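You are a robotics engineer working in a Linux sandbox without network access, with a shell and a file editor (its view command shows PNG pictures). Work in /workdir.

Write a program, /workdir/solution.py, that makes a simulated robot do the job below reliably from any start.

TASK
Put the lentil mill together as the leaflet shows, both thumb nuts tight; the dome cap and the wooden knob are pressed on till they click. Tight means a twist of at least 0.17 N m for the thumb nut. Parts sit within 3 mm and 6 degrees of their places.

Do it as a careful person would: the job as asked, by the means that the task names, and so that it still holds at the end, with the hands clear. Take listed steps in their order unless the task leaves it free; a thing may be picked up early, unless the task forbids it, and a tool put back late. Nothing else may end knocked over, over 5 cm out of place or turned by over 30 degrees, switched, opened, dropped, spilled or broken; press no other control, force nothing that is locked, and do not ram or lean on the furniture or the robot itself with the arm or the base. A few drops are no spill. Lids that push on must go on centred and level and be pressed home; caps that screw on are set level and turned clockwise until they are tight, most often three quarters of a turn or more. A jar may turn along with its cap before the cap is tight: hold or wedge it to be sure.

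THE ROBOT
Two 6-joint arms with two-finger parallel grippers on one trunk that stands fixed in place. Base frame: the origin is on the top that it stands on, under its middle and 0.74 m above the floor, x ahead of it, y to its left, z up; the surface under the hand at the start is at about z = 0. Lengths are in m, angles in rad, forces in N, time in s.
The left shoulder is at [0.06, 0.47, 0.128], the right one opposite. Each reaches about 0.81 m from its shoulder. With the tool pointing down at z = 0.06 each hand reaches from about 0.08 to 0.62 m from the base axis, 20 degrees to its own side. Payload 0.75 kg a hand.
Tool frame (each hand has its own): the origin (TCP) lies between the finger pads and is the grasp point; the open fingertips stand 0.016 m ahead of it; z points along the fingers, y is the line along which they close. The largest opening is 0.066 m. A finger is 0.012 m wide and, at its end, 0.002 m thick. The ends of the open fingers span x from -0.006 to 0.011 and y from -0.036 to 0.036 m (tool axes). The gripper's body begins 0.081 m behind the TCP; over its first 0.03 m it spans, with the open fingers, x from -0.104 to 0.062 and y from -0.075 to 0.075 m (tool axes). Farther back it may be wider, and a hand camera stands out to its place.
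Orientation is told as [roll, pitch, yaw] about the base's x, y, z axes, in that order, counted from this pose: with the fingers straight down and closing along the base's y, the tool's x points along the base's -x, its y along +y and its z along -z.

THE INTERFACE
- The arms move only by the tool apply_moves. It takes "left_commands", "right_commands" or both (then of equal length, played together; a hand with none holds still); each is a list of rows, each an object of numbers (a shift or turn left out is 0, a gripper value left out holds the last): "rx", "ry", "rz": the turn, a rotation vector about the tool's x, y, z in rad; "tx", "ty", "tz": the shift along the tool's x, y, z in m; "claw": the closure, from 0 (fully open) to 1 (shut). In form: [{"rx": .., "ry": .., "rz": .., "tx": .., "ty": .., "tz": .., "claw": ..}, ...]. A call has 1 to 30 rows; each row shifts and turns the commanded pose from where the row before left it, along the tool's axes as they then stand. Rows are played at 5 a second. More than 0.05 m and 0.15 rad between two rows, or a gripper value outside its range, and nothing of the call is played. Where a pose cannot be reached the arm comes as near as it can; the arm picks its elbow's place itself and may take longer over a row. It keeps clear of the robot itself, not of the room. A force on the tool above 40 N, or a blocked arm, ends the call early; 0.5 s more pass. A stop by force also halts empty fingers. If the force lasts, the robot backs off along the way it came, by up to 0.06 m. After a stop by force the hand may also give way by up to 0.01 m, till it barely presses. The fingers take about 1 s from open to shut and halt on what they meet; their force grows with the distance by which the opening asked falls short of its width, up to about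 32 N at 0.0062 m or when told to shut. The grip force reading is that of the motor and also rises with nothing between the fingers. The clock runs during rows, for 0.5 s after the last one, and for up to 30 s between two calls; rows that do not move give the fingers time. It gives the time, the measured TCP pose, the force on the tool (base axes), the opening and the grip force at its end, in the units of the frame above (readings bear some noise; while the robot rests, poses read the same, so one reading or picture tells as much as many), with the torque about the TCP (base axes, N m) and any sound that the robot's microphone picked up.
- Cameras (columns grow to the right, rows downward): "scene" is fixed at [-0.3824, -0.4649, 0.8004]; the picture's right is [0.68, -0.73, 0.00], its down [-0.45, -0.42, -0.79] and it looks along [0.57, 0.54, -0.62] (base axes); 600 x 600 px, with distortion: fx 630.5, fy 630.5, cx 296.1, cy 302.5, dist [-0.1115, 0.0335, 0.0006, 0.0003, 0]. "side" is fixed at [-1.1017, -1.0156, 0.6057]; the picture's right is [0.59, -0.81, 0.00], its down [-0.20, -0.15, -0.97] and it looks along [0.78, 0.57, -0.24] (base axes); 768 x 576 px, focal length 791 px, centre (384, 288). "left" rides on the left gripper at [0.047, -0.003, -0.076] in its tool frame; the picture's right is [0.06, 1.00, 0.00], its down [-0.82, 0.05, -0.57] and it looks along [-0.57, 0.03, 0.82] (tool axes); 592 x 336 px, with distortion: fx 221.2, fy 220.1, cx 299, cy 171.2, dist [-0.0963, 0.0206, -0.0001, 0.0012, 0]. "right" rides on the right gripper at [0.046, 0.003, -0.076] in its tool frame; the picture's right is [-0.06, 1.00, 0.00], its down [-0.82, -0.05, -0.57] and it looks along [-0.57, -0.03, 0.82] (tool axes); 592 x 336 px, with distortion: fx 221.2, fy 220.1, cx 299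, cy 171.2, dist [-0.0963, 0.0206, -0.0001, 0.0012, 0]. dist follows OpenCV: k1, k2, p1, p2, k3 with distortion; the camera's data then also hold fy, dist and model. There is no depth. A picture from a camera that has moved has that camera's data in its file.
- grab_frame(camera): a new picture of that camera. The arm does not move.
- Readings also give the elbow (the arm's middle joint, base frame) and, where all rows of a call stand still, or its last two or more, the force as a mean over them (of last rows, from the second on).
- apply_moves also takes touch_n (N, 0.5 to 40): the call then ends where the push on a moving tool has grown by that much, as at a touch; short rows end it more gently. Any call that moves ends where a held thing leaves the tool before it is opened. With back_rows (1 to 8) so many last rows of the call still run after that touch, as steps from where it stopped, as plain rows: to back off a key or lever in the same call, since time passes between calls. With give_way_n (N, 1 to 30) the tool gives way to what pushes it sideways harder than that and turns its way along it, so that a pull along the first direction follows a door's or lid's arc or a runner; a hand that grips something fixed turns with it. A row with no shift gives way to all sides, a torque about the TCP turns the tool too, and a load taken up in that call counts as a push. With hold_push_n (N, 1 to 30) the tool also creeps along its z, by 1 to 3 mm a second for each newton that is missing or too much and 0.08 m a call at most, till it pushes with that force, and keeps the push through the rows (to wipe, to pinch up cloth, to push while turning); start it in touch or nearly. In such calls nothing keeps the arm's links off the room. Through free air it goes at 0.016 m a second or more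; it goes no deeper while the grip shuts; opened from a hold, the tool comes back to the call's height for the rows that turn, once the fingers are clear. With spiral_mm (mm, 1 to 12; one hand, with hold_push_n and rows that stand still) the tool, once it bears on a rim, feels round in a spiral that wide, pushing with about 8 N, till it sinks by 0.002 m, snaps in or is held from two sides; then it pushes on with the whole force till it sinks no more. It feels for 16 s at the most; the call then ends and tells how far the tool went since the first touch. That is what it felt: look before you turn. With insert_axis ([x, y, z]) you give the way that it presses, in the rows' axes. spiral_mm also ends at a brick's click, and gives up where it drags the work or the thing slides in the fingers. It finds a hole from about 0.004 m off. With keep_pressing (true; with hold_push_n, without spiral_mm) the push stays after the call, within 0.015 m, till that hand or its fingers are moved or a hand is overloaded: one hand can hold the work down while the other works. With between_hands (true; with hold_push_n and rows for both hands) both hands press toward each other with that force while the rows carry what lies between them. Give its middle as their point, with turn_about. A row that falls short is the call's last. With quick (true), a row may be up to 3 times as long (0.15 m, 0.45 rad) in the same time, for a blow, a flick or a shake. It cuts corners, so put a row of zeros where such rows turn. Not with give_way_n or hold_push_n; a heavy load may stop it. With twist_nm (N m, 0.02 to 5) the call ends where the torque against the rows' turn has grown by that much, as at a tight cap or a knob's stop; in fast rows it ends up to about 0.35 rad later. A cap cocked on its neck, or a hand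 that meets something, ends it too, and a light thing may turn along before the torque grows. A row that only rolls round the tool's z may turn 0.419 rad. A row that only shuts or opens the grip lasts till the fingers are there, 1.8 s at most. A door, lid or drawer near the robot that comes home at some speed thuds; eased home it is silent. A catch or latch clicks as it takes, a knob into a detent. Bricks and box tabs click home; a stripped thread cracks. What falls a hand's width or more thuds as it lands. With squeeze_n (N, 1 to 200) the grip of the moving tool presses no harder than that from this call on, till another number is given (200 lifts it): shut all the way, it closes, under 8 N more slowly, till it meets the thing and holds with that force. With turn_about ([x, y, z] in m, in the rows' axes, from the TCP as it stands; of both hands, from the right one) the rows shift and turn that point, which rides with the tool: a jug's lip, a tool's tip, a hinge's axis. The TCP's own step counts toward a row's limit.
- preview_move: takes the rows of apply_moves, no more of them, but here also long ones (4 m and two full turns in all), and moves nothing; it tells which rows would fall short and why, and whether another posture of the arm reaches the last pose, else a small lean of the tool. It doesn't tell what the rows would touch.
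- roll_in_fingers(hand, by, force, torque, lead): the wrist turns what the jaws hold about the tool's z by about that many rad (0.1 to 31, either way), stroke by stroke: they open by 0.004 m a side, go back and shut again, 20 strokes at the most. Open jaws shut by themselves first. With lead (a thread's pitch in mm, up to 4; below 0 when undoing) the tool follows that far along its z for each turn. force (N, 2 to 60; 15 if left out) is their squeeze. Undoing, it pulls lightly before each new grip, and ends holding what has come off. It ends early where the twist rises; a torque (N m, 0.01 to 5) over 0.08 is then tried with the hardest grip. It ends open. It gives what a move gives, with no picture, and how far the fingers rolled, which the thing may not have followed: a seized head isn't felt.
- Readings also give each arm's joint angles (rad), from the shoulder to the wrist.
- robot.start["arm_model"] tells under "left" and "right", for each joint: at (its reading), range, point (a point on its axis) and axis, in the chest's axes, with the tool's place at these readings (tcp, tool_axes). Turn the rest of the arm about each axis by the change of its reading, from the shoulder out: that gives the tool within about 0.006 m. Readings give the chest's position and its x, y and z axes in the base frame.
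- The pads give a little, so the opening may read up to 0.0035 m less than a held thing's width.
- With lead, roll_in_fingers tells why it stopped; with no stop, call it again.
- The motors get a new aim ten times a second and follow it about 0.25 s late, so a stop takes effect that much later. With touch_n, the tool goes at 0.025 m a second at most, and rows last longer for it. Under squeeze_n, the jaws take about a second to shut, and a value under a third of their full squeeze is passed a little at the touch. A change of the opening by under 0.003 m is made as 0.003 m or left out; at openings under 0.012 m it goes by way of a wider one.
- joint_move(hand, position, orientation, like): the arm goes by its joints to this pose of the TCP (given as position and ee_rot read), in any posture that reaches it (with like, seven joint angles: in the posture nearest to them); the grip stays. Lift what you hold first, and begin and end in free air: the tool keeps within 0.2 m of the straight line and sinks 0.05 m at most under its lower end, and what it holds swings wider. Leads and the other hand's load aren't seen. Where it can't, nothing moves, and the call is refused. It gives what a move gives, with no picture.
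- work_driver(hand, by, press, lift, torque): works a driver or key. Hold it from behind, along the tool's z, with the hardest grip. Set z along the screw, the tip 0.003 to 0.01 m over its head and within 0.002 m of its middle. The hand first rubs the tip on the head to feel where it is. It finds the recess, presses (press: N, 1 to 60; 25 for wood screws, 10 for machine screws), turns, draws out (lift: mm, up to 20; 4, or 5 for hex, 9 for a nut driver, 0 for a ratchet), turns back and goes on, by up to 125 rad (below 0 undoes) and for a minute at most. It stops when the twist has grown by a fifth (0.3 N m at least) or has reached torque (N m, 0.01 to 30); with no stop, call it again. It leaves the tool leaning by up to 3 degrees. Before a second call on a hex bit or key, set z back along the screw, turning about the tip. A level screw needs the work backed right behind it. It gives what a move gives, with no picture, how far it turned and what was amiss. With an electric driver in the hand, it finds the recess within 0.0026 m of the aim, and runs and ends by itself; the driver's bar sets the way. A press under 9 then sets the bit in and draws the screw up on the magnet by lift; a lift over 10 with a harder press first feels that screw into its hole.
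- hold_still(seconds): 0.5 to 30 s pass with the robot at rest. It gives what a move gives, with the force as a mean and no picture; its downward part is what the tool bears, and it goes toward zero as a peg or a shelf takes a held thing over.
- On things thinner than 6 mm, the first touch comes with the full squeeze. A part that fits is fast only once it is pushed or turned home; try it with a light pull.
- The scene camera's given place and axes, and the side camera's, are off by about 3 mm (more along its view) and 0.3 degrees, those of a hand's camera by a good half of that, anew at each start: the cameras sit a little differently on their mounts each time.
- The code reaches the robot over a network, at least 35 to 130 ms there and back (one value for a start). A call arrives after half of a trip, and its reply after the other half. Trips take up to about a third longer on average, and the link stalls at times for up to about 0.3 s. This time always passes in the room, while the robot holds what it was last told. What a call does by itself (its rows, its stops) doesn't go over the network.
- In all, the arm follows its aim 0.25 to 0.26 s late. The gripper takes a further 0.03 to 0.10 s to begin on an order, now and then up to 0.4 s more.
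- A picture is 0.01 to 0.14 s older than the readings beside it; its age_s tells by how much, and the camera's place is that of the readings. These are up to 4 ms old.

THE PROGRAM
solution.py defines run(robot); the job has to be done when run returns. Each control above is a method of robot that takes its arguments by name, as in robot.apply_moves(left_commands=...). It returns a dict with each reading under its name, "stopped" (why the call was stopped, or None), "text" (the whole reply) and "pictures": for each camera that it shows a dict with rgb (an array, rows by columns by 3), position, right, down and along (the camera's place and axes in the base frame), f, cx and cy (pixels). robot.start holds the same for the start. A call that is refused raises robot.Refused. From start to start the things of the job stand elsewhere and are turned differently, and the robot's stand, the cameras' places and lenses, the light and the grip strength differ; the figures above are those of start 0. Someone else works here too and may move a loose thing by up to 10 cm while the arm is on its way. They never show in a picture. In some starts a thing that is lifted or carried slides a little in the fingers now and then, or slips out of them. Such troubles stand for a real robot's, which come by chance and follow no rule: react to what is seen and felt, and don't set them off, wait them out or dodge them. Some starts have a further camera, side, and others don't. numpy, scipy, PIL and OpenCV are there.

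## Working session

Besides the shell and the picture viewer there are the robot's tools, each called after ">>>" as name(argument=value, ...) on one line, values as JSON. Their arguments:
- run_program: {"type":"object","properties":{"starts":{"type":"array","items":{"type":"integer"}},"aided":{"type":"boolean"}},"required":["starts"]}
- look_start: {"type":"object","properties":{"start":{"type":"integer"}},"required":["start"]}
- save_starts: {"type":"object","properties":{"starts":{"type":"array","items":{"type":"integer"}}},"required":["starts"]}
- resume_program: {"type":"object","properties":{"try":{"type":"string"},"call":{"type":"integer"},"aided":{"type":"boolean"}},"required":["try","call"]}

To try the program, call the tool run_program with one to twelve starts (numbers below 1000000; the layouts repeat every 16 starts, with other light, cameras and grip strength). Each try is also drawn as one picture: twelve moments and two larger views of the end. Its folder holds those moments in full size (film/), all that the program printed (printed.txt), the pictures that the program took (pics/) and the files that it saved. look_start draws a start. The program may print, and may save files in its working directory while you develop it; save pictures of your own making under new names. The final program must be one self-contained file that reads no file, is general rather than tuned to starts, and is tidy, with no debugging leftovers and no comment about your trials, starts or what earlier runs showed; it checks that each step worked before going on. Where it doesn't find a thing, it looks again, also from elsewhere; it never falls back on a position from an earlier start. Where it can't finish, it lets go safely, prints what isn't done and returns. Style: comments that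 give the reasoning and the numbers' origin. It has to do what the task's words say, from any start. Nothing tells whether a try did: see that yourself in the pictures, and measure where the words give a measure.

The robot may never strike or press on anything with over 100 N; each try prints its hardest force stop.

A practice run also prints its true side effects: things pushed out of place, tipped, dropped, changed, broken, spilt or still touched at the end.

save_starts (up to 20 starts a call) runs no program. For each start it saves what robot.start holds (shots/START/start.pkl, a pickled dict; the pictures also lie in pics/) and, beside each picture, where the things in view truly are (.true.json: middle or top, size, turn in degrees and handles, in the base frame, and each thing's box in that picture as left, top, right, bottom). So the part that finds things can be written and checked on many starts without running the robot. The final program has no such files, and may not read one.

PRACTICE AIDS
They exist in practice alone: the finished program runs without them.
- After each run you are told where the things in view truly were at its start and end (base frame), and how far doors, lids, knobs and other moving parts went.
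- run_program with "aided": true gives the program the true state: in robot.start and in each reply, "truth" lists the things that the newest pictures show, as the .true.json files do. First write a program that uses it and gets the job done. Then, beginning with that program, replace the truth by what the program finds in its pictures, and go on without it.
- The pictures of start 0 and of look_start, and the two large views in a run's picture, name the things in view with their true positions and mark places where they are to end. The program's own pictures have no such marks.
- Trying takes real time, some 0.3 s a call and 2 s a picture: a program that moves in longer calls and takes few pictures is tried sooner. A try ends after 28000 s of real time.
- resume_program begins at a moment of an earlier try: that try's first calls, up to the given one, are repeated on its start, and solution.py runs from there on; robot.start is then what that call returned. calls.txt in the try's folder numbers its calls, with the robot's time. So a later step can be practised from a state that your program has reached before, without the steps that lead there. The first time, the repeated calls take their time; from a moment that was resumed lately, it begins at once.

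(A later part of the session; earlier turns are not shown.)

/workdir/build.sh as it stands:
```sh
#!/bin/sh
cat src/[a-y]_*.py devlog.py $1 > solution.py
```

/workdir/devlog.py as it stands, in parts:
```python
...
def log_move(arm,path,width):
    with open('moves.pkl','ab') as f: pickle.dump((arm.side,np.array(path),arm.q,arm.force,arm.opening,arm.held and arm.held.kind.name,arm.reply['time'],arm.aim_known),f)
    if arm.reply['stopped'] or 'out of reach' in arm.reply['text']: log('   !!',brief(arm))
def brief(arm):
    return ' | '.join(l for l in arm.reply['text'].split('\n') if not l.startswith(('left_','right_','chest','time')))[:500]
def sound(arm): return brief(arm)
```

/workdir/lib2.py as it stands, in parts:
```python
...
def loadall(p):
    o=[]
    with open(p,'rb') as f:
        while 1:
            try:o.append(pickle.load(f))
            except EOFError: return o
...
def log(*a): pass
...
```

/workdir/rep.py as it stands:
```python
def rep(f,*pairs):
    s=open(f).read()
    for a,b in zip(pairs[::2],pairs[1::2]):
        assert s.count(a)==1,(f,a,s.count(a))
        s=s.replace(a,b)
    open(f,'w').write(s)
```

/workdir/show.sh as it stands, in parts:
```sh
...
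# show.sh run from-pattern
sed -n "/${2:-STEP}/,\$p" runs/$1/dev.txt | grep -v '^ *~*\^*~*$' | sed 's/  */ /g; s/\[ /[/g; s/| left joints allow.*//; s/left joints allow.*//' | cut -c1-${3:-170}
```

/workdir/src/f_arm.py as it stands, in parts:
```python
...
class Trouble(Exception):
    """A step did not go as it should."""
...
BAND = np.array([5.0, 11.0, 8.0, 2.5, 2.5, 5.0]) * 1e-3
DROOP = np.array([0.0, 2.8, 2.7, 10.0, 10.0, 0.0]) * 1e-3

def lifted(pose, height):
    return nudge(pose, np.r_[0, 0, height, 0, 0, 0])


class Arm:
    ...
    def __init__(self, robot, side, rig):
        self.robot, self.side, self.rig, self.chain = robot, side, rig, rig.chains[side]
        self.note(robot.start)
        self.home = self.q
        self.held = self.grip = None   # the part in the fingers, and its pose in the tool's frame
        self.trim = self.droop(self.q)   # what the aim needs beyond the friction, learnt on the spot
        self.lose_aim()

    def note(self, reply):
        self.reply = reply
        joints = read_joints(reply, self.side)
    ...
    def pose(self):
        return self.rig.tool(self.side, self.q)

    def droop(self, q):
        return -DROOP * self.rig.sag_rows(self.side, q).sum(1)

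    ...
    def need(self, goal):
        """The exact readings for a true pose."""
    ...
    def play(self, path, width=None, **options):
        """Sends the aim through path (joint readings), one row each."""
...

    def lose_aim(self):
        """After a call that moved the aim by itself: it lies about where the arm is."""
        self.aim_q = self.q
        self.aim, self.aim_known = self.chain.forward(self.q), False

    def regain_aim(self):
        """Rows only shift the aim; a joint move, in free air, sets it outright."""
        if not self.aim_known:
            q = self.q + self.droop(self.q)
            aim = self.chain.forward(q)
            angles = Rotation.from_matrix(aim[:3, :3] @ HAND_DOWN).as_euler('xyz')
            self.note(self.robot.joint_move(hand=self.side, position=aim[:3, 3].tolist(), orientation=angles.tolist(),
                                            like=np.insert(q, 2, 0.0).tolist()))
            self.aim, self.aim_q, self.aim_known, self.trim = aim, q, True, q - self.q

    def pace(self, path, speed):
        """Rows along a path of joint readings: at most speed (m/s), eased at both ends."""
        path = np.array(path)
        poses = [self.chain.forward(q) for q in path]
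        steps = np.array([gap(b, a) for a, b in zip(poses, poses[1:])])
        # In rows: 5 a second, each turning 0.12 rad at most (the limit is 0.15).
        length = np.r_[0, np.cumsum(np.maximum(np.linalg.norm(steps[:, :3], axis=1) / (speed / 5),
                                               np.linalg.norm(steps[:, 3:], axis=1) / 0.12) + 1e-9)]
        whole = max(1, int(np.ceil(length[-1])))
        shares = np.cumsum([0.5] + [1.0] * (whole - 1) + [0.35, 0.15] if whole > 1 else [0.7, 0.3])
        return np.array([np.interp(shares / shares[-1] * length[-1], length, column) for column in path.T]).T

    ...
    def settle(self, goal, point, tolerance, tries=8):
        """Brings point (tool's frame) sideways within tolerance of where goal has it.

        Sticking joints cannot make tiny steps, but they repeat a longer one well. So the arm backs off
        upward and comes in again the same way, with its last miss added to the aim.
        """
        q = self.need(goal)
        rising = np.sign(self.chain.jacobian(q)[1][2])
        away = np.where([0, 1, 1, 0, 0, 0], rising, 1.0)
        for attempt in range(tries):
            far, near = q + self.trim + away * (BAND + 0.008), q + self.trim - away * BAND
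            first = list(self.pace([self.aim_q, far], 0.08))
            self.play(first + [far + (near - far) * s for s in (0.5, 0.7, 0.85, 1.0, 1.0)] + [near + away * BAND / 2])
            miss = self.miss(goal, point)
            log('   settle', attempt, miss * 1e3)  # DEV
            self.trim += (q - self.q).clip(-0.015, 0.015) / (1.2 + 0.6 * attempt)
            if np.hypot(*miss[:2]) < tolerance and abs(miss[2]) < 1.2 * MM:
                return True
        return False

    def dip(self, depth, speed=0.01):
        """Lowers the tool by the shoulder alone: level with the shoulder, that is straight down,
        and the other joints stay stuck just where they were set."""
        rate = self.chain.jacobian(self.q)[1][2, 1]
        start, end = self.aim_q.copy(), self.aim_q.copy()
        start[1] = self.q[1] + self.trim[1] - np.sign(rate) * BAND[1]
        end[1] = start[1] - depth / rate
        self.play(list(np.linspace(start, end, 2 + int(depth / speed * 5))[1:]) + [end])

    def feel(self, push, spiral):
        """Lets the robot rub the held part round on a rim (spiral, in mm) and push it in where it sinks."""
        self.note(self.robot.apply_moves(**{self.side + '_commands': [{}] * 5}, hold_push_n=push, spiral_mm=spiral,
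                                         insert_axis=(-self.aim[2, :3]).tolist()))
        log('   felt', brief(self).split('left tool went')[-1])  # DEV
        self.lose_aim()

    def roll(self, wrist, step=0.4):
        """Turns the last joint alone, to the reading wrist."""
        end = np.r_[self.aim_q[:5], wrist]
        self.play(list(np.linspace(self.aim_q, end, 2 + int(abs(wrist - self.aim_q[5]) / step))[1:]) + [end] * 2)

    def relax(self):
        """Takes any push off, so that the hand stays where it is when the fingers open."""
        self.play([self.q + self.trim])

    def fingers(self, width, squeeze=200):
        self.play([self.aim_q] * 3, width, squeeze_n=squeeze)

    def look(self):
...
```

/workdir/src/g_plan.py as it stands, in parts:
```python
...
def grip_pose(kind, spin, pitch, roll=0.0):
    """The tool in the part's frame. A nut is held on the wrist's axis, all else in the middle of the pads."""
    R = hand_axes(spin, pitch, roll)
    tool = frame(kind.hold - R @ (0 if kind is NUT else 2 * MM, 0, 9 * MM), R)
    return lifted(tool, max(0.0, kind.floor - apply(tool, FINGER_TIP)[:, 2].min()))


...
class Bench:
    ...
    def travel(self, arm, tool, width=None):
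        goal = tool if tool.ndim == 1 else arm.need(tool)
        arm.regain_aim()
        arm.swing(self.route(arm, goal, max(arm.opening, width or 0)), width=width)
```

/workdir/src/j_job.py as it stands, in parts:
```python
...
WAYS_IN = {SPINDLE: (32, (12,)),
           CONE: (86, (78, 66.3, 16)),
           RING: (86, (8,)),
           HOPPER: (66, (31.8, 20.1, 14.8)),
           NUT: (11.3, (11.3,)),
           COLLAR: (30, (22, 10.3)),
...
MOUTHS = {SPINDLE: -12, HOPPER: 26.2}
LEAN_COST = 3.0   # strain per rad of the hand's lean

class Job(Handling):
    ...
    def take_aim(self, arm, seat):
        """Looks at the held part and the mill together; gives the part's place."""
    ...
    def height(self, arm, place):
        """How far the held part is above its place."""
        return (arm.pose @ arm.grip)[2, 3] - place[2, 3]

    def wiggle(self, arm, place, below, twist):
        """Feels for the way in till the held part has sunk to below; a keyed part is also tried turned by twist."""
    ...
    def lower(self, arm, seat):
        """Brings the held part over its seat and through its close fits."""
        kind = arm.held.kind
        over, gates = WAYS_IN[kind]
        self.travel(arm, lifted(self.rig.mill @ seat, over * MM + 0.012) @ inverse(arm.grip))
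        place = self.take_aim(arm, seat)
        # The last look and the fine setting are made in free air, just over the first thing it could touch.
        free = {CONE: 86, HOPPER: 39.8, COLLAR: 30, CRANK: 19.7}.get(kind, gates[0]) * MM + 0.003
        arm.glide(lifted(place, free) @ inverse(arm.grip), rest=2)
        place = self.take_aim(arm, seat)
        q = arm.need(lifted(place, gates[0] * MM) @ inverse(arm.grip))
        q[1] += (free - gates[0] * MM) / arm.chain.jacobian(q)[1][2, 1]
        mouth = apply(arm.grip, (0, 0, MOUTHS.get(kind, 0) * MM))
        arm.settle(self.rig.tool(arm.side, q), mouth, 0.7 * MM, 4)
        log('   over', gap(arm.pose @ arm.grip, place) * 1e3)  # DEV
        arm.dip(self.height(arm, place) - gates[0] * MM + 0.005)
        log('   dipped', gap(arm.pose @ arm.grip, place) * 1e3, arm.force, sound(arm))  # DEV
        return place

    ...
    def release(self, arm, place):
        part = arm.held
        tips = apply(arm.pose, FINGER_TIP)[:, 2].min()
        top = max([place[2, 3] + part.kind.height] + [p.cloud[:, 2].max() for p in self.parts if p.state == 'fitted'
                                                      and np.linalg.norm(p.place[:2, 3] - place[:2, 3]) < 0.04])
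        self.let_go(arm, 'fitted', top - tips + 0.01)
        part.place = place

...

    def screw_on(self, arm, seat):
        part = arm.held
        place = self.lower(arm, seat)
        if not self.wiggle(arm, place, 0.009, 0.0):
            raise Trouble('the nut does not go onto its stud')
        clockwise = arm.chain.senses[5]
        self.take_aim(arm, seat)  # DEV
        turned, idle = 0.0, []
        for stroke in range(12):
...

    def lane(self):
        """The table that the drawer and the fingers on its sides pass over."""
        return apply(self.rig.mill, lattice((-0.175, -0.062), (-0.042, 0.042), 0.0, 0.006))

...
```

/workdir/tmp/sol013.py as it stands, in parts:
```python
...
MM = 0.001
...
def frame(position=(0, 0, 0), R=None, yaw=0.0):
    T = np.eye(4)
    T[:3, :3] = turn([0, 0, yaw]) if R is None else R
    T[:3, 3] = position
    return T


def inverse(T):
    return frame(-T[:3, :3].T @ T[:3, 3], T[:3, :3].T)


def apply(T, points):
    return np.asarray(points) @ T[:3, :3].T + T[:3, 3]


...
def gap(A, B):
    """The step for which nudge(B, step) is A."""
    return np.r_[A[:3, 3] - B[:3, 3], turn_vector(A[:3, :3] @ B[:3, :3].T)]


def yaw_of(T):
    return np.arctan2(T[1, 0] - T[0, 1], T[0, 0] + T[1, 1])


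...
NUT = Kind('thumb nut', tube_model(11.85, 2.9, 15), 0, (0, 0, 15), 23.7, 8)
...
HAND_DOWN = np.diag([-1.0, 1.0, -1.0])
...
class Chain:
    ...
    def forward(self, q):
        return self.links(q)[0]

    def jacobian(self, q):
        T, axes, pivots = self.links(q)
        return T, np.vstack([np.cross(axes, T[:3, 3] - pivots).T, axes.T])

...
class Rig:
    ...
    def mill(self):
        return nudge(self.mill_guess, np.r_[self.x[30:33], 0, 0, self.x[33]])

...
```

```bash
cd /workdir
python3 - <<'E'
from rep import rep
s=open('src/f_arm.py').read()
a=s.index('    def lose_aim(');b=s.index('    def pace(')
s=s[:a]+'''    def lose_aim(self):
        """After a call that ended early: the aim is then the measured pose."""
        self.aim_q, self.aim = self.q, self.chain.forward(self.q)

    def anchor(self):
        """Rows only shift the aim, and their sum drifts; a joint move, in free air, sets it outright."""
        q = self.q + self.droop(self.q)
        aim = self.chain.forward(q)
        angles = Rotation.from_matrix(aim[:3, :3] @ HAND_DOWN).as_euler('xyz')
        self.note(self.robot.joint_move(hand=self.side, position=aim[:3, 3].tolist(), orientation=angles.tolist(),
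                                        like=np.insert(q, 2, 0.0).tolist()))
        self.aim, self.aim_q, self.trim = aim, q, self.droop(q)

'''+s[b:]
a=s.index('    def dip(');b=s.index('    def feel(')
s=s[:a]+'''    def dip(self, depth, speed=0.015):
        """Lowers (or raises) the tool by the shoulder alone: level with the shoulder, that is straight down,
        and the other joints stay stuck just where they were set."""
        rate = self.chain.jacobian(self.q)[1][2, 1]
        start, end = self.aim_q.copy(), self.aim_q.copy()
        start[1] = self.q[1] + self.trim[1] - np.sign(rate * depth) * BAND[1]
        end[1] = start[1] - depth / rate
        self.play(list(np.linspace(start, end, 2 + int(abs(depth) / speed * 5))[1:]) + [end])

    def poise(self, goal, point, drop, tolerance):
        """Sets the tool where a dip by drop will bring it to goal."""
        q = self.need(goal)
        q[1] += drop / self.chain.jacobian(q)[1][2, 1]
        hover = self.rig.tool(self.side, q)
        miss = self.miss(hover, point)
        if np.hypot(*miss[:2]) > tolerance or abs(miss[2]) > 0.0025 or np.abs(gap(hover, self.pose)[3:]).max() > 0.015:
            self.settle(hover, point, tolerance, 4)

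'''+s[b:]
a=s.index('    def roll(');b=s.index('    def relax(')
s=s[:a]+'''    def roll(self, wrist, step=0.4, **options):
        """Turns the last joint alone, to the reading wrist."""
        end = np.r_[self.aim_q[:5], wrist]
        self.play(list(np.linspace(self.aim_q, end, 2 + int(abs(wrist - self.aim_q[5]) / step))[1:]) + [end], **options)

'''+s[b:]
open('src/f_arm.py','w').write(s)
rep('src/f_arm.py','''                self.lose_aim()
                raise Trouble(self.reply['stopped'] or 'a move fell short')''','''                self.lose_aim()
                if 'twist_nm' in options and 'twist' in self.reply['text']:
                    return
                raise Trouble(self.reply['stopped'] or 'a move fell short')''',"'twist' in self.reply['text']","('twist' in self.reply['stopped'] or 'torque' in self.reply['stopped'])",
"abs(miss[2]) < 1.2 * MM","abs(miss[2]) < 2 * MM")
rep('src/g_plan.py','arm.regain_aim()','arm.anchor()')
rep('devlog.py',',arm.aim_known)',')')
s=open('src/j_job.py').read()
a=s.index('    def screw_on(');b=s.index('    def lane(')
s=s[:a]+'''    def regrip(self, arm, place, level):
        """Lets go of the nut, turns the hand back above it, and grips it again on the stud's axis."""
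        arm.fingers(NUT.width + 0.006)
        arm.dip(-0.011, 0.03)
        arm.anchor()
        arm.roll(-WRIST_END * arm.chain.senses[5])
        heading = yaw_of(arm.pose @ frame(R=HAND_DOWN))
        tool = lifted(frame(place[:3, 3]) @ grip_pose(NUT, heading, 0.0), level)
        arm.poise(tool, (0, 0, 0.012), 0.011, 0.9 * MM)
        arm.dip(arm.pose[2, 3] - tool[2, 3], 0.03)
        log('   regrip', arm.miss(tool, (0, 0, 0.012)) * 1e3, gap(tool, arm.pose)[3:] * 1e3)  # DEV
        arm.fingers(0.0)
        arm.grip = inverse(arm.pose) @ lifted(place, level)

    def screw_on(self, arm, seat):
        place = self.lower(arm, seat)
        if not self.wiggle(arm, place, 0.009, 0.0):
            raise Trouble('the nut does not go onto its stud')
        clockwise, level, idle = arm.chain.senses[5], 0.007, []
        for stroke in range(12):
            before = arm.q[5]
            arm.roll(WRIST_END * clockwise, twist_nm=0.08)
            level = max(0.0, level - NUT_PITCH * abs(arm.q[5] - before) / (2 * np.pi))
            log('   rolled', arm.q[5], level * 1e3, gap(arm.pose @ arm.grip, place)[:3] * 1e3, arm.twist, arm.force, arm.opening * 1e3, brief(arm))  # DEV
            stopped = arm.reply['stopped']
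            self.take_aim(arm, seat)  # DEV
            if stopped:
                break
            self.regrip(arm, place, level)
        self.regrip(arm, place, level)
        for k in range(30):
            arm.roll(arm.aim_q[5] + 0.04 * clockwise)
            log('   tighten', arm.twist, arm.q[5] * 1e3, brief(arm), [t['yaw'] for t in arm.look().truth if t['name'] == 'thumb nut' and np.hypot(*(t['centre'] - place[:3, 3])[:2]) < 0.02] if k % 3 == 0 else '')  # DEV
            if arm.twist > (0.42 if place[1, 3] > self.rig.mill[1, 3] else 1.0):
                break
        self.take_aim(arm, seat)  # DEV
        self.release(arm, place)

    def press_on(self, arm, seat):
        part = arm.held
        place = self.lower(arm, seat)
        self.wiggle(arm, place, WAYS_IN[part.kind][1][0] * MM - 0.002, 0.0)
        arm.dip(self.height(arm, place) + 0.002)
        for attempt in range(10):
            log('   pressed', gap(arm.pose @ arm.grip, place) * 1e3, arm.force, sound(arm))  # DEV
            if 'snap' in arm.reply['text'] or 'click' in arm.reply['text'] or arm.force[2] > 32:
                break
            arm.press(4 * (attempt + 2))
        self.take_aim(arm, seat)  # DEV
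        self.release(arm, place)

'''+s[b:]
a=s.index("        q = arm.need(lifted(place, gates[0] * MM)");b=s.index("        log('   over'")
s=s[:a]+'''        mouth = apply(arm.grip, (0, 0, MOUTHS.get(kind, 0) * MM))
        arm.poise(lifted(place, gates[0] * MM) @ inverse(arm.grip), mouth, free - gates[0] * MM, 0.7 * MM)
'''+s[b:]
s=s.replace("LEAN_COST =","NUT_PITCH = 0.001\nWRIST_END = 2.95   # rad; its range ends at 3.14\nLEAN_COST =")
open('src/j_job.py','w').write(s)
rep('src/f_arm.py','''    def feel(self''','''    def press(self, force):
        """Pushes straight down with force: each joint's aim leads by its share of it, over the joint's stiffness."""
        torque = -force * self.chain.jacobian(self.q)[1][2]
        aim = self.q + self.trim + torque / STIFFNESS + BAND * np.clip(torque / STIFFNESS / 0.002, -1, 1) * (0, 1, 1, 0, 0, 0)
        self.play(list(np.linspace(self.aim_q, aim, 4)[1:]) + [aim] * 2)

    def feel(self''',"\n\n\ndef lifted","\nSTIFFNESS = np.array([300.0, 300.0, 300.0, 80.0, 80.0, 40.0])\n\n\ndef lifted")
rep('devlog.py',"'chest','time'","'chest','time','left joints','right joints'")
E
python3 - <<'E'
# joint stiffness from the logged moves: torque (from force reading) against aim - q
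exec(open('/workdir/lib2.py').read())
M=[m for m in loadall('/workdir/runs/015_start8/moves.pkl') if m[0]=='left'][-6:]
for m in M:
    T,J=ch['left'].jacobian(m[2]);print((m[1][-1]-m[2])*1e3,m[3],-J[:3].T@m[3])
E
```

```text
[  6.493  -7.644  -6.947 -17.959   2.729  37.08 ] [-0.6  0.7  1.2] [ 0.013  0.546  0.206  0.009 -0.079  0.   ]
[ 13.457 -24.09   -1.884 -19.58   -0.298  46.194] [ 6.1 -6.2  1.9] [ 0.129  0.443  2.966  0.101  1.742 -0.001]
[ 7.471 -1.104  9.781 -9.7   -4.688 31.548] [ 0.3 -0.9 10.1] [-0.163  4.218  3.968  0.029  0.976 -0.   ]
[ 0.781 11.693 13.808 -6.778 -8.597 22.545] [-4.7  2.9 18.8] [-0.635  8.126  5.602 -0.107  0.612 -0.   ]
[  2.965  27.482  16.413 -11.037  -9.079  26.4  ] [-7.3  6.2 27.9] [-0.505 12.131  7.946 -0.022  0.709 -0.   ]
[  6.659  42.96   24.144 -11.018 -20.32   32.219] [-0.9  1.3  3.8] [ 0.091  1.664  1.016  0.052  0.054 -0.   ]
```

```bash
cd /workdir; python3 - <<'E'
from rep import rep
rep('src/f_arm.py',"\nSTIFFNESS = np.array([300.0, 300.0, 300.0, 80.0, 80.0, 40.0])","",
'''        torque = -force * self.chain.jacobian(self.q)[1][2]
        aim = self.q + self.trim + torque / STIFFNESS + BAND * np.clip(torque / STIFFNESS / 0.002, -1, 1) * (0, 1, 1, 0, 0, 0)
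''','''        give = -force * self.chain.jacobian(self.q)[1][2] * DROOP
        aim = self.q + self.trim + give + BAND * np.clip(give / 0.005, -1, 1)
''',"each joint's aim leads by its share of it, over the joint's stiffness.","each joint's aim leads by what it gives under that, and by its friction.")
rep('src/j_job.py',"for attempt in range(10):\n            log('   pressed'","for attempt in range(7):\n            log('   pressed'")
E
sed -i "s/ s\/| left joints allow.\*\/\/; s\/left joints allow.\*\/\///" show.sh; cat show.sh; ./build.sh e6.py; python3 -c "import ast;ast.parse(open('solution.py').read())"
```

```text
#!/bin/sh
# show.sh run from-pattern
sed -n "/${2:-STEP}/,\$p" runs/$1/dev.txt | grep -v '^ *~*\^*~*$' | sed 's/  */ /g; s/\[ /[/g;' | cut -c1-${3:-170}
```

>>> run_program(starts=[5,8,2], aided=true)

```text
start 5: the program ran to its end; ended at 739 s after 425 calls; force stops 0; side effects: mill nut2 is still touched; picture: runs/016_start5/film.png
truly, at the start (base frame, m): flour drawer middle [0.187, 0.189, 0.019], turned -106.0 degrees; spindle middle [0.404, -0.115, 0.059], turned -63.0 degrees; cone burr middle [0.438, 0.117, 0.01], turned 85.0 degrees; ring burr middle [0.097, 0.025, 0.01], turned -84.0 degrees; hopper middle [0.338, 0.375, 0.018], turned -124.0 degrees; spacer collar middle [0.249, -0.02, 0.005], turned 177.0 degrees; mill crank middle [0.293, -0.204, 0.013], turned 92.0 degrees; thumb nut middle [0.288, 0.225, 0.008], turned 163.0 degrees; thumb nut middle [0.195, -0.012, 0.008], turned -151.0 degrees; dome cap middle [0.527, -0.212, 0.007], turned 142.0 degrees; wooden knob middle [0.357, -0.213, 0.015], turned -6.0 degrees; spindle block middle [0.404, -0.115, 0.009], turned -63.0 degrees; red tape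 gun middle [0.364, -0.365, 0.029], turned 0.0 degrees; mill leaflet middle [0.62, 0.122, 0.133], turned -89.0 degrees; mung bean box middle [0.308, -0.491, 0.02], turned -88.0 degrees; wheat box middle [0.382, -0.491, 0.02], turned -92.0 degrees
truly, at the end (base frame, m): flour drawer middle [0.326, 0.07, 0.027], turned -91.0 degrees; spindle middle [0.345, 0.07, 0.098], turned -90.0 degrees; cone burr middle [0.345, 0.07, 0.076], turned 0.0 degrees; ring burr middle [0.345, 0.07, 0.076], turned 90.0 degrees; hopper middle [0.345, 0.069, 0.104], turned -90.0 degrees; spacer collar middle [0.249, -0.02, 0.005], turned 177.0 degrees; mill crank middle [0.293, -0.204, 0.013], turned 92.0 degrees; thumb nut middle [0.345, 0.14, 0.098], turned -164.0 degrees; thumb nut middle [0.345, 0.0, 0.098], turned -115.0 degrees; dome cap middle [0.527, -0.212, 0.007], turned 142.0 degrees; wooden knob middle [0.357, -0.213, 0.015], turned -6.0 degrees; spindle block middle [0.406, -0.113, 0.009], turned -63.0 degrees; wheat box middle [0.382, -0.491, 0.02], turned -92.0 degrees; mung bean box middle [0.308, -0.491, 0.02], turned -88.0 degrees; red tape gun middle [0.364, -0.365, 0.029], turned 0.0 degrees; cress seed box middle [0.456, -0.491, 0.02], turned -94.0 degrees
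trouble Trouble('stopped in row 2 (left hand): the held thing left the tool; the commanded pose is now the measured one')

start 8: the program ran to its end; ended at 696 s after 451 calls; force stops 0; side effects: none; picture: runs/016_start8/film.png
truly, at the start (base frame, m): flour drawer middle [0.158, 0.227, 0.019], turned -49.0 degrees; spindle middle [0.307, -0.009, 0.059], turned -108.0 degrees; cone burr middle [0.454, 0.055, 0.01], turned -156.0 degrees; ring burr middle [0.449, 0.17, 0.01], turned 155.0 degrees; hopper middle [0.231, 0.397, 0.018], turned -133.0 degrees; spacer collar middle [0.412, -0.138, 0.005], turned -126.0 degrees; mill crank middle [0.207, -0.014, 0.013], turned -5.0 degrees; thumb nut middle [0.37, 0.372, 0.008], turned -115.0 degrees; thumb nut middle [0.478, 0.26, 0.008], turned -65.0 degrees; dome cap middle [0.206, -0.118, 0.007], turned -128.0 degrees; wooden knob middle [0.181, 0.122, 0.015], turned -169.0 degrees; mung bean box middle [0.308, -0.391, 0.02], turned -88.0 degrees; red pepper tin middle [0.232, -0.391, 0.02], turned -90.0 degrees; brown carton left bottom flap middle [0.258, -0.545, 0.011], turned to 0.0 degrees (shut 90.0, open 0.0); wheat box middle [0.382, -0.391, 0.02], turned -92.0 degrees; brown carton left wall middle [0.35, -0.545, 0.011], turned to 2.0 degrees (shut 90.0, open 0.0)
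truly, at the end (base frame, m): flour drawer middle [0.326, 0.17, 0.027], turned -91.0 degrees; spindle middle [0.345, 0.169, 0.098], turned 177.0 degrees; cone burr middle [0.345, 0.169, 0.076], turned 177.0 degrees; ring burr middle [0.345, 0.17, 0.076], turned 90.0 degrees; hopper middle [0.345, 0.169, 0.104], turned -90.0 degrees; spacer collar middle [0.412, -0.138, 0.005], turned -126.0 degrees; mill crank middle [0.207, -0.014, 0.013], turned -5.0 degrees; thumb nut middle [0.345, 0.24, 0.098], turned 169.0 degrees; thumb nut middle [0.345, 0.1, 0.098], turned -153.0 degrees; dome cap middle [0.206, -0.118, 0.007], turned -128.0 degrees; wooden knob middle [0.219, 0.057, 0.015], turned 151.0 degrees; spindle block middle [0.307, -0.009, 0.009], turned -108.0 degrees; wheat box middle [0.382, -0.391, 0.02], turned -92.0 degrees; mung bean box middle [0.308, -0.391, 0.02], turned -88.0 degrees; brown carton left wall middle [0.35, -0.545, 0.011], turned to 2.0 degrees (shut 90.0, open 0.0); cress seed box middle [0.456, -0.391, 0.02], turned -94.0 degrees
truly, parts that move: brown carton left bottom flap turns from 90 (shut) to 0 (open) degrees: 0 at the start, 0 to 0 on the way, 0 at the end; brown carton left wall turns from 90 (shut) to 0 (open) degrees: 2 at the start, 2 to 2 on the way, 2 at the end; brown carton left top flap turns from 90 (shut) to 0 (open) degrees: 0 at the start, 0 to 0 on the way, 0 at the end
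trouble Trouble('stopped in row 2 (left hand): the held thing left the tool; the commanded pose is now the measured one')

start 2: the program ran to its end; ended at 529 s after 302 calls; force stops 0; side effects: none; picture: runs/016_start2/film.png
truly, at the start (base frame, m): flour drawer middle [0.192, 0.134, 0.019], turned 3.0 degrees; spindle middle [0.377, -0.127, 0.059], turned -111.0 degrees; cone burr middle [0.268, -0.084, 0.01], turned 51.0 degrees; ring burr middle [0.184, 0.007, 0.01], turned -34.0 degrees; hopper middle [0.254, 0.346, 0.018], turned 147.0 degrees; spacer collar middle [0.429, 0.126, 0.005], turned 83.0 degrees; mill crank middle [0.24, -0.241, 0.013], turned 168.0 degrees; thumb nut middle [0.428, 0.193, 0.008], turned -164.0 degrees; thumb nut middle [0.382, 0.242, 0.008], turned -101.0 degrees; dome cap middle [0.271, -0.131, 0.007], turned -1.0 degrees; wooden knob middle [0.395, -0.251, 0.015], turned 77.0 degrees; spindle block middle [0.377, -0.127, 0.009], turned -111.0 degrees; mill leaflet middle [0.591, 0.018, 0.133], turned -98.0 degrees; red tape gun middle [0.364, -0.365, 0.029], turned 0.0 degrees
truly, at the end (base frame, m): flour drawer middle [0.326, 0.069, 0.027], turned -90.0 degrees; spindle middle [0.345, 0.07, 0.098], turned -90.0 degrees; cone burr middle [0.345, 0.07, 0.076], turned -1.0 degrees; ring burr middle [0.345, 0.07, 0.076], turned 90.0 degrees; hopper middle [0.345, 0.069, 0.104], turned -90.0 degrees; spacer collar middle [0.429, 0.126, 0.005], turned 83.0 degrees; mill crank middle [0.24, -0.241, 0.013], turned 168.0 degrees; thumb nut middle [0.428, 0.193, 0.008], turned -164.0 degrees; thumb nut middle [0.345, 0.14, 0.098], turned -103.0 degrees; dome cap middle [0.271, -0.131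, 0.007], turned -1.0 degrees; wooden knob middle [0.395, -0.251, 0.015], turned 77.0 degrees; wheat box middle [0.382, -0.491, 0.02], turned -92.0 degrees; mung bean box middle [0.308, -0.491, 0.02], turned -88.0 degrees; red tape gun middle [0.364, -0.365, 0.029], turned 0.0 degrees; cress seed box middle [0.456, -0.491, 0.02], turned -94.0 degrees; mill leaflet middle [0.591, 0.018, 0.133], turned -98.0 degrees
truly, parts that move: brown carton left wall turns from 90 (shut) to 0 (open) degrees: 2 at the start, 2 to 2 on the way, 2 at the end; brown carton left bottom flap turns from 90 (shut) to 0 (open) degrees: 0 at the start, 0 to 0 on the way, 0 at the end
trouble Trouble('stopped in row 6 (left hand): the held thing left the tool; the commanded pose is now the measured one')
```

```bash
cd /workdir; for s in 8 5 2; do echo == $s; ./show.sh 016_start$s "STEP thumb" 330 | grep -E 'STEP|rolled|regrip|tighten|!!|settle' | awk '/settle/{n++;next} /tighten/{printf "%s%s ",$2,($4==""||$4=="[]"?"":"("$4$5")");next} {print (n?"s"n:""),$0;n=0}' | cut -c1-420 | head -$([ $s = 8 ] && echo 40 || echo 0); done; for s in 5 2; do ./show.sh 016_start$s "STEP thumb" 330 | grep -E 'STEP|rolled|tighten|!!' | awk '/tighten/{printf "%s%s ",$2,($4==""||$4=="[]"?"":"("$4$5")");next} {print}' | grep -E 'STEP|stopped|^[-0-9]' | cut -c1-420; done
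```

```text
== 8
 STEP thumb nut [370. 372.] 298.2
s3  rolled -2.94 6.6 [1.4 -0.5 6.3] 0.15 [0.5 0. -0.1] 22.8 
s2  regrip [-1.1 0.4 -0.4] [2.4 5.6 -0.6]
  rolled -2.939 5.663 [0.2 -0.5 5.9] 0.1 [-2.3 1.8 0.7] 22.2 
s2  regrip [0.9 -0.4 1.3] [-1.6 -5.5 0.2]
  rolled -2.944 4.725 [0.8 -0.5 4.9] 0.12 [-1.2 0.2 0.2] 21.9 
s3  regrip [-0.1 0.3 -0.7] [7. 0.2 4.1]
  rolled -2.945 3.789 [0.1 -0.4 4.2] 0.13 [-2. 1.1 2.5] 22.8 
s3  regrip [-1. 0.4 -0.4] [4.5 6.1 1.1]
  rolled -2.941 2.853 [-0.1 -0.3 2.8] 0.15 [-0.1 0. 0.3] 22.5 
s4  regrip [-0.3 0.3 -0.2] [-0.9 4.5 0.1]
  rolled -2.944 1.915 [0.6 -0.8 2. ] 0.14 [-1.9 1.4 1. ] 21.9 
s1  regrip [-0.4 -0.2 -0.3] [-0.7 4.5 2.1]
  rolled -2.94 0.978 [-0.1 -0.5 1.2] 0.18 [-0.5 -0.6 0.7] 22.8 
  regrip [0. -0.4 -0.6] [0.4 3. -6.7]
  !! stopped in row 3 (left hand): the torque grew by the amount asked; the commanded pose is now the measured one
  rolled 2.609 0.924 [-0.1 1.6 0.8] -0.24 [-0.7 1.5 -0.4] 22.2 stopped in row 3 (left hand): the torque grew by the amount asked; the commanded pose is now the measured one
s2  regrip [0. 0.9 -0.2] [-2.4 6.8 7.3]
0.26([170.0]) 0.2 0.19 0.11([170.0]) 0.04 0.16 0.2([170.0]) 0.31 0.35 0.45([169.0])  STEP thumb nut [478. 260.] 489.9
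s3  rolled -2.946 6.561 [1.2 -0.5 6.3] 0.09 [-1.3 1.2 -0.8] 21.9 
s3  regrip [0.4 -0.8 0.8] [-4.3 -6.3 1.9]
  rolled -2.943 5.625 [0.2 -0.3 5.8] 0.13 [-2.3 2.2 1.1] 22.8 
  regrip [0.1 -0.6 0.9] [-5.2 -7.5 -5. ]
  rolled -2.947 4.686 [0.3 -0.3 4.6] 0.1 [-0.4 0.2 1.8] 21.9 
s1  regrip [0.8 0.1 -0.1] [-0.8 1.5 -1.6]
  rolled -2.942 3.748 [0.5 -0.7 3.7] 0.12 [-0.1 -3.3 4.7] 22.5 
s2  regrip [-0.2 0. -0.5] [0.2 0.5 2.1]
  rolled -2.948 2.811 [-0.1 -0.2 2.8] 0.13 [-1. 2.8 2.7] 22.8 
s2  regrip [-0.5 1.3 -0.5] [5.7 6.9 -0.5]
  rolled -2.943 1.874 [-0.1 -0.6 1.8] 0.14 [-1.2 1.1 2.4] 21.9 
s2  regrip [-0.9 0.9 -1.1] [6.9 7.3 2.9]
  rolled -2.942 0.938 [0.6 -0.6 1. ] 0.2 [-1.2 0.8 2. ] 21.9 
s2  regrip [0.3 -0.4 0.1] [1.4 0.1 3.1]
  !! stopped in row 3 (left hand): the torque grew by the amount asked; the commanded pose is now the measured one
  rolled 2.404 0.853 [0.2 -1.8 0.8] -0.46 [2.1 -2.5 0.9] 22.2 stopped in row 3 (left hand): the torque grew by the amount asked; the commanded pose is now the measured one
s4  regrip [-0.2 0.2 1.1] [-0.3 0.7 -3.8]
0.39([-150.0]) 0.39 0.52 0.42([-151.0]) 0.47 0.43 0.41([-152.0]) 0.37 0.22 0.24([-153.0]) 0.25 0.18 0.28([-153.0]) 0.32 0.31 0.36([-153.0]) 0.29 0.29 -0.06([-153.0]) -0.01 0.03 0.06([-153.0]) 0.13 0.08   !! stopped in row 2 (left hand): the held thing left the tool; the commanded pose is now the measured one
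== 5
== 2
STEP thumb nut [288. 225.] 318.3
 !! stopped in row 16 (left hand): the torque grew by the amount asked; the commanded pose is now the measured one
 rolled -2.808 0.959 [0.5 -0.8 0.9] -0.3 [0.5 0.8 -0.2] 21.9 stopped in row 16 (left hand): the torque grew by the amount asked; the commanded pose is now the measured one
0.12([-156.0]) 0.23 0.34 0.33([-158.0]) 0.38 0.38 0.42([-163.0]) 0.44 STEP thumb nut [195. -12.] 511.8
 !! stopped in row 16 (left hand): the torque grew by the amount asked; the commanded pose is now the measured one
 rolled -2.842 0.929 [-0.1 -0.7 1. ] -0.27 [-2. 3.8 -1.6] 21.8 stopped in row 16 (left hand): the torque grew by the amount asked; the commanded pose is now the measured one
0.14([-96.0]) 0.09 0.18 0.24([-97.0]) 0.24 0.29 0.3([-103.0]) 0.35 0.43 0.36([-107.0]) 0.36 0.46 0.41([-112.0]) 0.46 0.42 0.43([-114.0]) 0.4 0.4 0.16([-114.0]) 0.09 0.14 0.16([-114.0]) 0.21 0.26 0.32([-115.0]) 0.28 0.22  !! stopped in row 2 (left hand): the held thing left the tool; the commanded pose is now the measured one
STEP thumb nut [382. 242.] 381.6
 !! stopped in row 6 (left hand): the held thing left the tool; the commanded pose is now the measured one
```

```bash
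cd /workdir
python3 - <<'E'
from rep import rep
rep('src/f_arm.py','''                if 'twist_nm' in options and ('twist' in self.reply['stopped'] or 'torque' in self.reply['stopped']):
                    return
''','''                if 'twist_nm' in options and any(why in self.reply['text'] for why in ('torque grew', 'left the tool')):
                    return   # a nut has come to its seat, or the fingers slip round it
''')
s=open('src/j_job.py').read()
a=s.index('    def regrip(');b=s.index('    def press_on(')
s=s[:a]+'''    def regrip(self, arm, place, level):
        """Lets go of the nut, turns the hand back above it, and grips it again on the stud's axis.

        Gives the twist that the empty wrist's own friction reads as.
        """
        arm.fingers(NUT.width + 0.006)
        arm.dip(-0.011, 0.03)
        arm.anchor()
        arm.roll(-WRIST_END * arm.chain.senses[5])
        friction = -arm.twist
        tool = lifted(frame(place[:3, 3]) @ grip_pose(NUT, yaw_of(arm.pose @ frame(R=HAND_DOWN)), 0.0), level)
        arm.poise(tool, (0, 0, 0.012), 0.011, 1.2 * MM)
        arm.dip(arm.pose[2, 3] - tool[2, 3], 0.03)
        log('   regrip', friction, arm.miss(tool, (0, 0, 0.012)) * 1e3, gap(tool, arm.pose)[3:] * 1e3)  # DEV
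        arm.fingers(0.0)
        arm.grip = inverse(arm.pose) @ lifted(place, level)
        return friction

    def tighten(self, arm, friction):
        """Turns on in small steps till the nut takes well over TIGHT; gives the most that it took."""
        twists = [0.0]
        for _ in range(18):
            arm.roll(arm.aim_q[5] + 0.04 * arm.chain.senses[5], twist_nm=1.0)
            twists.append(arm.twist - friction)
            # Readings scatter by 0.03 N m, so two in a row count. The pads slip at about 0.35 N m.
            if np.mean(twists[-2:]) > 0.28 or arm.reply['stopped']:
                break
        log('   tighten', friction, ' '.join('%.2f' % t for t in twists), brief(arm))  # DEV
        return np.convolve(twists, (0.5, 0.5)).max()

    def screw_on(self, arm, seat):
        place = self.lower(arm, seat)
        if not self.wiggle(arm, place, 0.009, 0.0):
            raise Trouble('the nut does not go onto its stud')
        clockwise, turns, frictions = arm.chain.senses[5], 0.0, []
        for _ in range(14):
            # Quick as far as the thread is sure to run free, then slowly, so that the stop comes gently.
            start, free = arm.q[5] * clockwise, (NUT_TURNS - 0.3 - turns) * 2 * np.pi
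            for end, step in ((min(WRIST_END, start + free), 0.4), (WRIST_END, 0.12)):
                if end > arm.q[5] * clockwise + 0.05 and not arm.reply['stopped']:
                    arm.roll(end * clockwise, step, twist_nm=0.08)
            turns += (arm.q[5] * clockwise - start) / (2 * np.pi)
            stopped = arm.reply['stopped']
            log('   rolled', turns, arm.twist, arm.force, arm.opening * 1e3, brief(arm))  # DEV
            frictions.append(self.regrip(arm, place, max(0.0, NUT_TURNS - turns) * NUT_PITCH))
            if stopped and self.tighten(arm, np.median(frictions)) > TIGHT + 0.06:
                self.take_aim(arm, seat)  # DEV
                return self.release(arm, place)
        raise Trouble('the nut does not get tight')

'''+s[b:]
s=s.replace("NUT_PITCH = 0.001\n","NUT_PITCH, NUT_TURNS = 0.001, 6   # from the thread's start to the seat\nTIGHT = 0.17   # N m\n")
open('src/j_job.py','w').write(s)
E
./build.sh e6.py; python3 -c "import ast;ast.parse(open('solution.py').read())"
```

```text
(no output)
```

>>> run_program(starts=[5,8,2], aided=true)

```text
start 5: the program ran to its end; ended at 1105 s after 607 calls; force stops 0; side effects: none; picture: runs/017_start5/film.png
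truly, at the start (base frame, m): flour drawer middle [0.187, 0.189, 0.019], turned -106.0 degrees; spindle middle [0.404, -0.115, 0.059], turned -63.0 degrees; cone burr middle [0.438, 0.117, 0.01], turned 85.0 degrees; ring burr middle [0.097, 0.025, 0.01], turned -84.0 degrees; hopper middle [0.338, 0.375, 0.018], turned -124.0 degrees; spacer collar middle [0.249, -0.02, 0.005], turned 177.0 degrees; mill crank middle [0.293, -0.204, 0.013], turned 92.0 degrees; thumb nut middle [0.288, 0.225, 0.008], turned 163.0 degrees; thumb nut middle [0.195, -0.012, 0.008], turned -151.0 degrees; dome cap middle [0.527, -0.212, 0.007], turned 142.0 degrees; wooden knob middle [0.357, -0.213, 0.015], turned -6.0 degrees; spindle block middle [0.404, -0.115, 0.009], turned -63.0 degrees; red tape gun middle [0.364, -0.365, 0.029], turned 0.0 degrees; mill leaflet middle [0.62, 0.122, 0.133], turned -89.0 degrees; mung bean box middle [0.308, -0.491, 0.02], turned -88.0 degrees; wheat box middle [0.382, -0.491, 0.02], turned -92.0 degrees
truly, at the end (base frame, m): flour drawer middle [0.324, 0.07, 0.027], turned -91.0 degrees; spindle middle [0.345, 0.069, 0.098], turned -115.0 degrees; cone burr middle [0.345, 0.07, 0.076], turned -22.0 degrees; ring burr middle [0.346, 0.07, 0.076], turned 90.0 degrees; hopper middle [0.345, 0.069, 0.104], turned -90.0 degrees; spacer collar middle [0.344, 0.069, 0.127], turned -108.0 degrees; mill crank middle [0.331, 0.039, 0.143], turned -115.0 degrees; thumb nut middle [0.345, 0.14, 0.098], turned -157.0 degrees; thumb nut middle [0.345, 0.0, 0.098], turned -81.0 degrees; dome cap middle [0.344, 0.068, 0.154], turned -17.0 degrees; wooden knob middle [0.318, 0.007, 0.152], turned 42.0 degrees; wheat box middle [0.382, -0.491, 0.02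], turned -92.0 degrees; mung bean box middle [0.308, -0.491, 0.02], turned -88.0 degrees; red tape gun middle [0.364, -0.365, 0.029], turned 0.0 degrees; cress seed box middle [0.456, -0.491, 0.02], turned -94.0 degrees; red pepper tin middle [0.232, -0.491, 0.02], turned -90.0 degrees

start 8: the program ran to its end; ended at 850 s after 520 calls; force stops 0; side effects: none; picture: runs/017_start8/film.png
truly, at the start (base frame, m): flour drawer middle [0.158, 0.227, 0.019], turned -49.0 degrees; spindle middle [0.307, -0.009, 0.059], turned -108.0 degrees; cone burr middle [0.454, 0.055, 0.01], turned -156.0 degrees; ring burr middle [0.449, 0.17, 0.01], turned 155.0 degrees; hopper middle [0.231, 0.397, 0.018], turned -133.0 degrees; spacer collar middle [0.412, -0.138, 0.005], turned -126.0 degrees; mill crank middle [0.207, -0.014, 0.013], turned -5.0 degrees; thumb nut middle [0.37, 0.372, 0.008], turned -115.0 degrees; thumb nut middle [0.478, 0.26, 0.008], turned -65.0 degrees; dome cap middle [0.206, -0.118, 0.007], turned -128.0 degrees; wooden knob middle [0.181, 0.122, 0.015], turned -169.0 degrees; mung bean box middle [0.308, -0.391, 0.02], turned -88.0 degrees; red pepper tin middle [0.232, -0.391, 0.02], turned -90.0 degrees; brown carton left bottom flap middle [0.258, -0.545, 0.011], turned to 0.0 degrees (shut 90.0, open 0.0); wheat box middle [0.382, -0.391, 0.02], turned -92.0 degrees; brown carton left wall middle [0.35, -0.545, 0.011], turned to 2.0 degrees (shut 90.0, open 0.0)
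truly, at the end (base frame, m): flour drawer middle [0.326, 0.171, 0.027], turned -90.0 degrees; spindle middle [0.345, 0.169, 0.098], turned 173.0 degrees; cone burr middle [0.345, 0.17, 0.076], turned 170.0 degrees; ring burr middle [0.344, 0.17, 0.076], turned 90.0 degrees; hopper middle [0.345, 0.169, 0.104], turned -90.0 degrees; spacer collar middle [0.345, 0.168, 0.127], turned -91.0 degrees; mill crank middle [0.342, 0.136, 0.142], turned -97.0 degrees; thumb nut middle [0.345, 0.24, 0.098], turned 169.0 degrees; thumb nut middle [0.345, 0.1, 0.098], turned -143.0 degrees; dome cap middle [0.345, 0.168, 0.153], turned -87.0 degrees; wooden knob middle [0.338, 0.102, 0.153], turned 140.0 degrees; wheat box middle [0.382, -0.391, 0.02], turned -92.0 degrees; mung bean box middle [0.308, -0.391, 0.02], turned -88.0 degrees; brown carton left wall middle [0.35, -0.545, 0.011], turned to 2.0 degrees (shut 90.0, open 0.0); cress seed box middle [0.456, -0.391, 0.02], turned -94.0 degrees; brown carton left top flap middle [0.442, -0.545, 0.011], turned to 0.0 degrees (shut 90.0, open 0.0)
truly, parts that move: brown carton left bottom flap turns from 90 (shut) to 0 (open) degrees: 0 at the start, 0 to 0 on the way, 0 at the end; brown carton left wall turns from 90 (shut) to 0 (open) degrees: 2 at the start, 2 to 2 on the way, 2 at the end; brown carton left top flap turns from 90 (shut) to 0 (open) degrees: 0 at the start, 0 to 0 on the way, 0 at the end; brown carton back bottom flap turns from 90 (shut) to 0 (open) degrees: 0 at the start, 0 to 0 on the way, 0 at the end; brown carton front bottom flap turns from 90 (shut) to 0 (open) degrees: 0 at the start, 0 to 0 on the way, 0 at the end

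start 2: the program ran to its end; ended at 156 s after 93 calls; force stops 0; side effects: flour drawer is still touched; picture: runs/017_start2/film.png
truly, at the start (base frame, m): flour drawer middle [0.192, 0.134, 0.019], turned 3.0 degrees; spindle middle [0.377, -0.127, 0.059], turned -111.0 degrees; cone burr middle [0.268, -0.084, 0.01], turned 51.0 degrees; ring burr middle [0.184, 0.007, 0.01], turned -34.0 degrees; hopper middle [0.254, 0.346, 0.018], turned 147.0 degrees; spacer collar middle [0.429, 0.126, 0.005], turned 83.0 degrees; mill crank middle [0.24, -0.241, 0.013], turned 168.0 degrees; thumb nut middle [0.428, 0.193, 0.008], turned -164.0 degrees; thumb nut middle [0.382, 0.242, 0.008], turned -101.0 degrees; dome cap middle [0.271, -0.131, 0.007], turned -1.0 degrees; wooden knob middle [0.395, -0.251, 0.015], turned 77.0 degrees; spindle block middle [0.377, -0.127, 0.009], turned -111.0 degrees; mill leaflet middle [0.591, 0.018, 0.133], turned -98.0 degrees; red tape gun middle [0.364, -0.365, 0.029], turned 0.0 degrees
truly, at the end (base frame, m): flour drawer middle [0.279, 0.07, 0.026], turned -89.0 degrees; spindle middle [0.377, -0.127, 0.059], turned -111.0 degrees; cone burr middle [0.268, -0.084, 0.01], turned 51.0 degrees; ring burr middle [0.201, -0.037, 0.01], turned -30.0 degrees; hopper middle [0.254, 0.346, 0.018], turned 147.0 degrees; spacer collar middle [0.429, 0.126, 0.005], turned 83.0 degrees; mill crank middle [0.24, -0.241, 0.013], turned 168.0 degrees; thumb nut middle [0.428, 0.193, 0.008], turned -164.0 degrees; thumb nut middle [0.382, 0.242, 0.008], turned -101.0 degrees; dome cap middle [0.271, -0.131, 0.007], turned -1.0 degrees; wooden knob middle [0.395, -0.251, 0.015], turned 77.0 degrees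; spindle block middle [0.377, -0.127, 0.009], turned -111.0 degrees; wheat box middle [0.382, -0.491, 0.02], turned -92.0 degrees; mung bean box middle [0.308, -0.491, 0.02], turned -88.0 degrees; red tape gun middle [0.364, -0.365, 0.029], turned 0.0 degrees; cress seed box middle [0.456, -0.491, 0.02], turned -94.0 degrees
trouble Trouble('the drawer does not go in')
```

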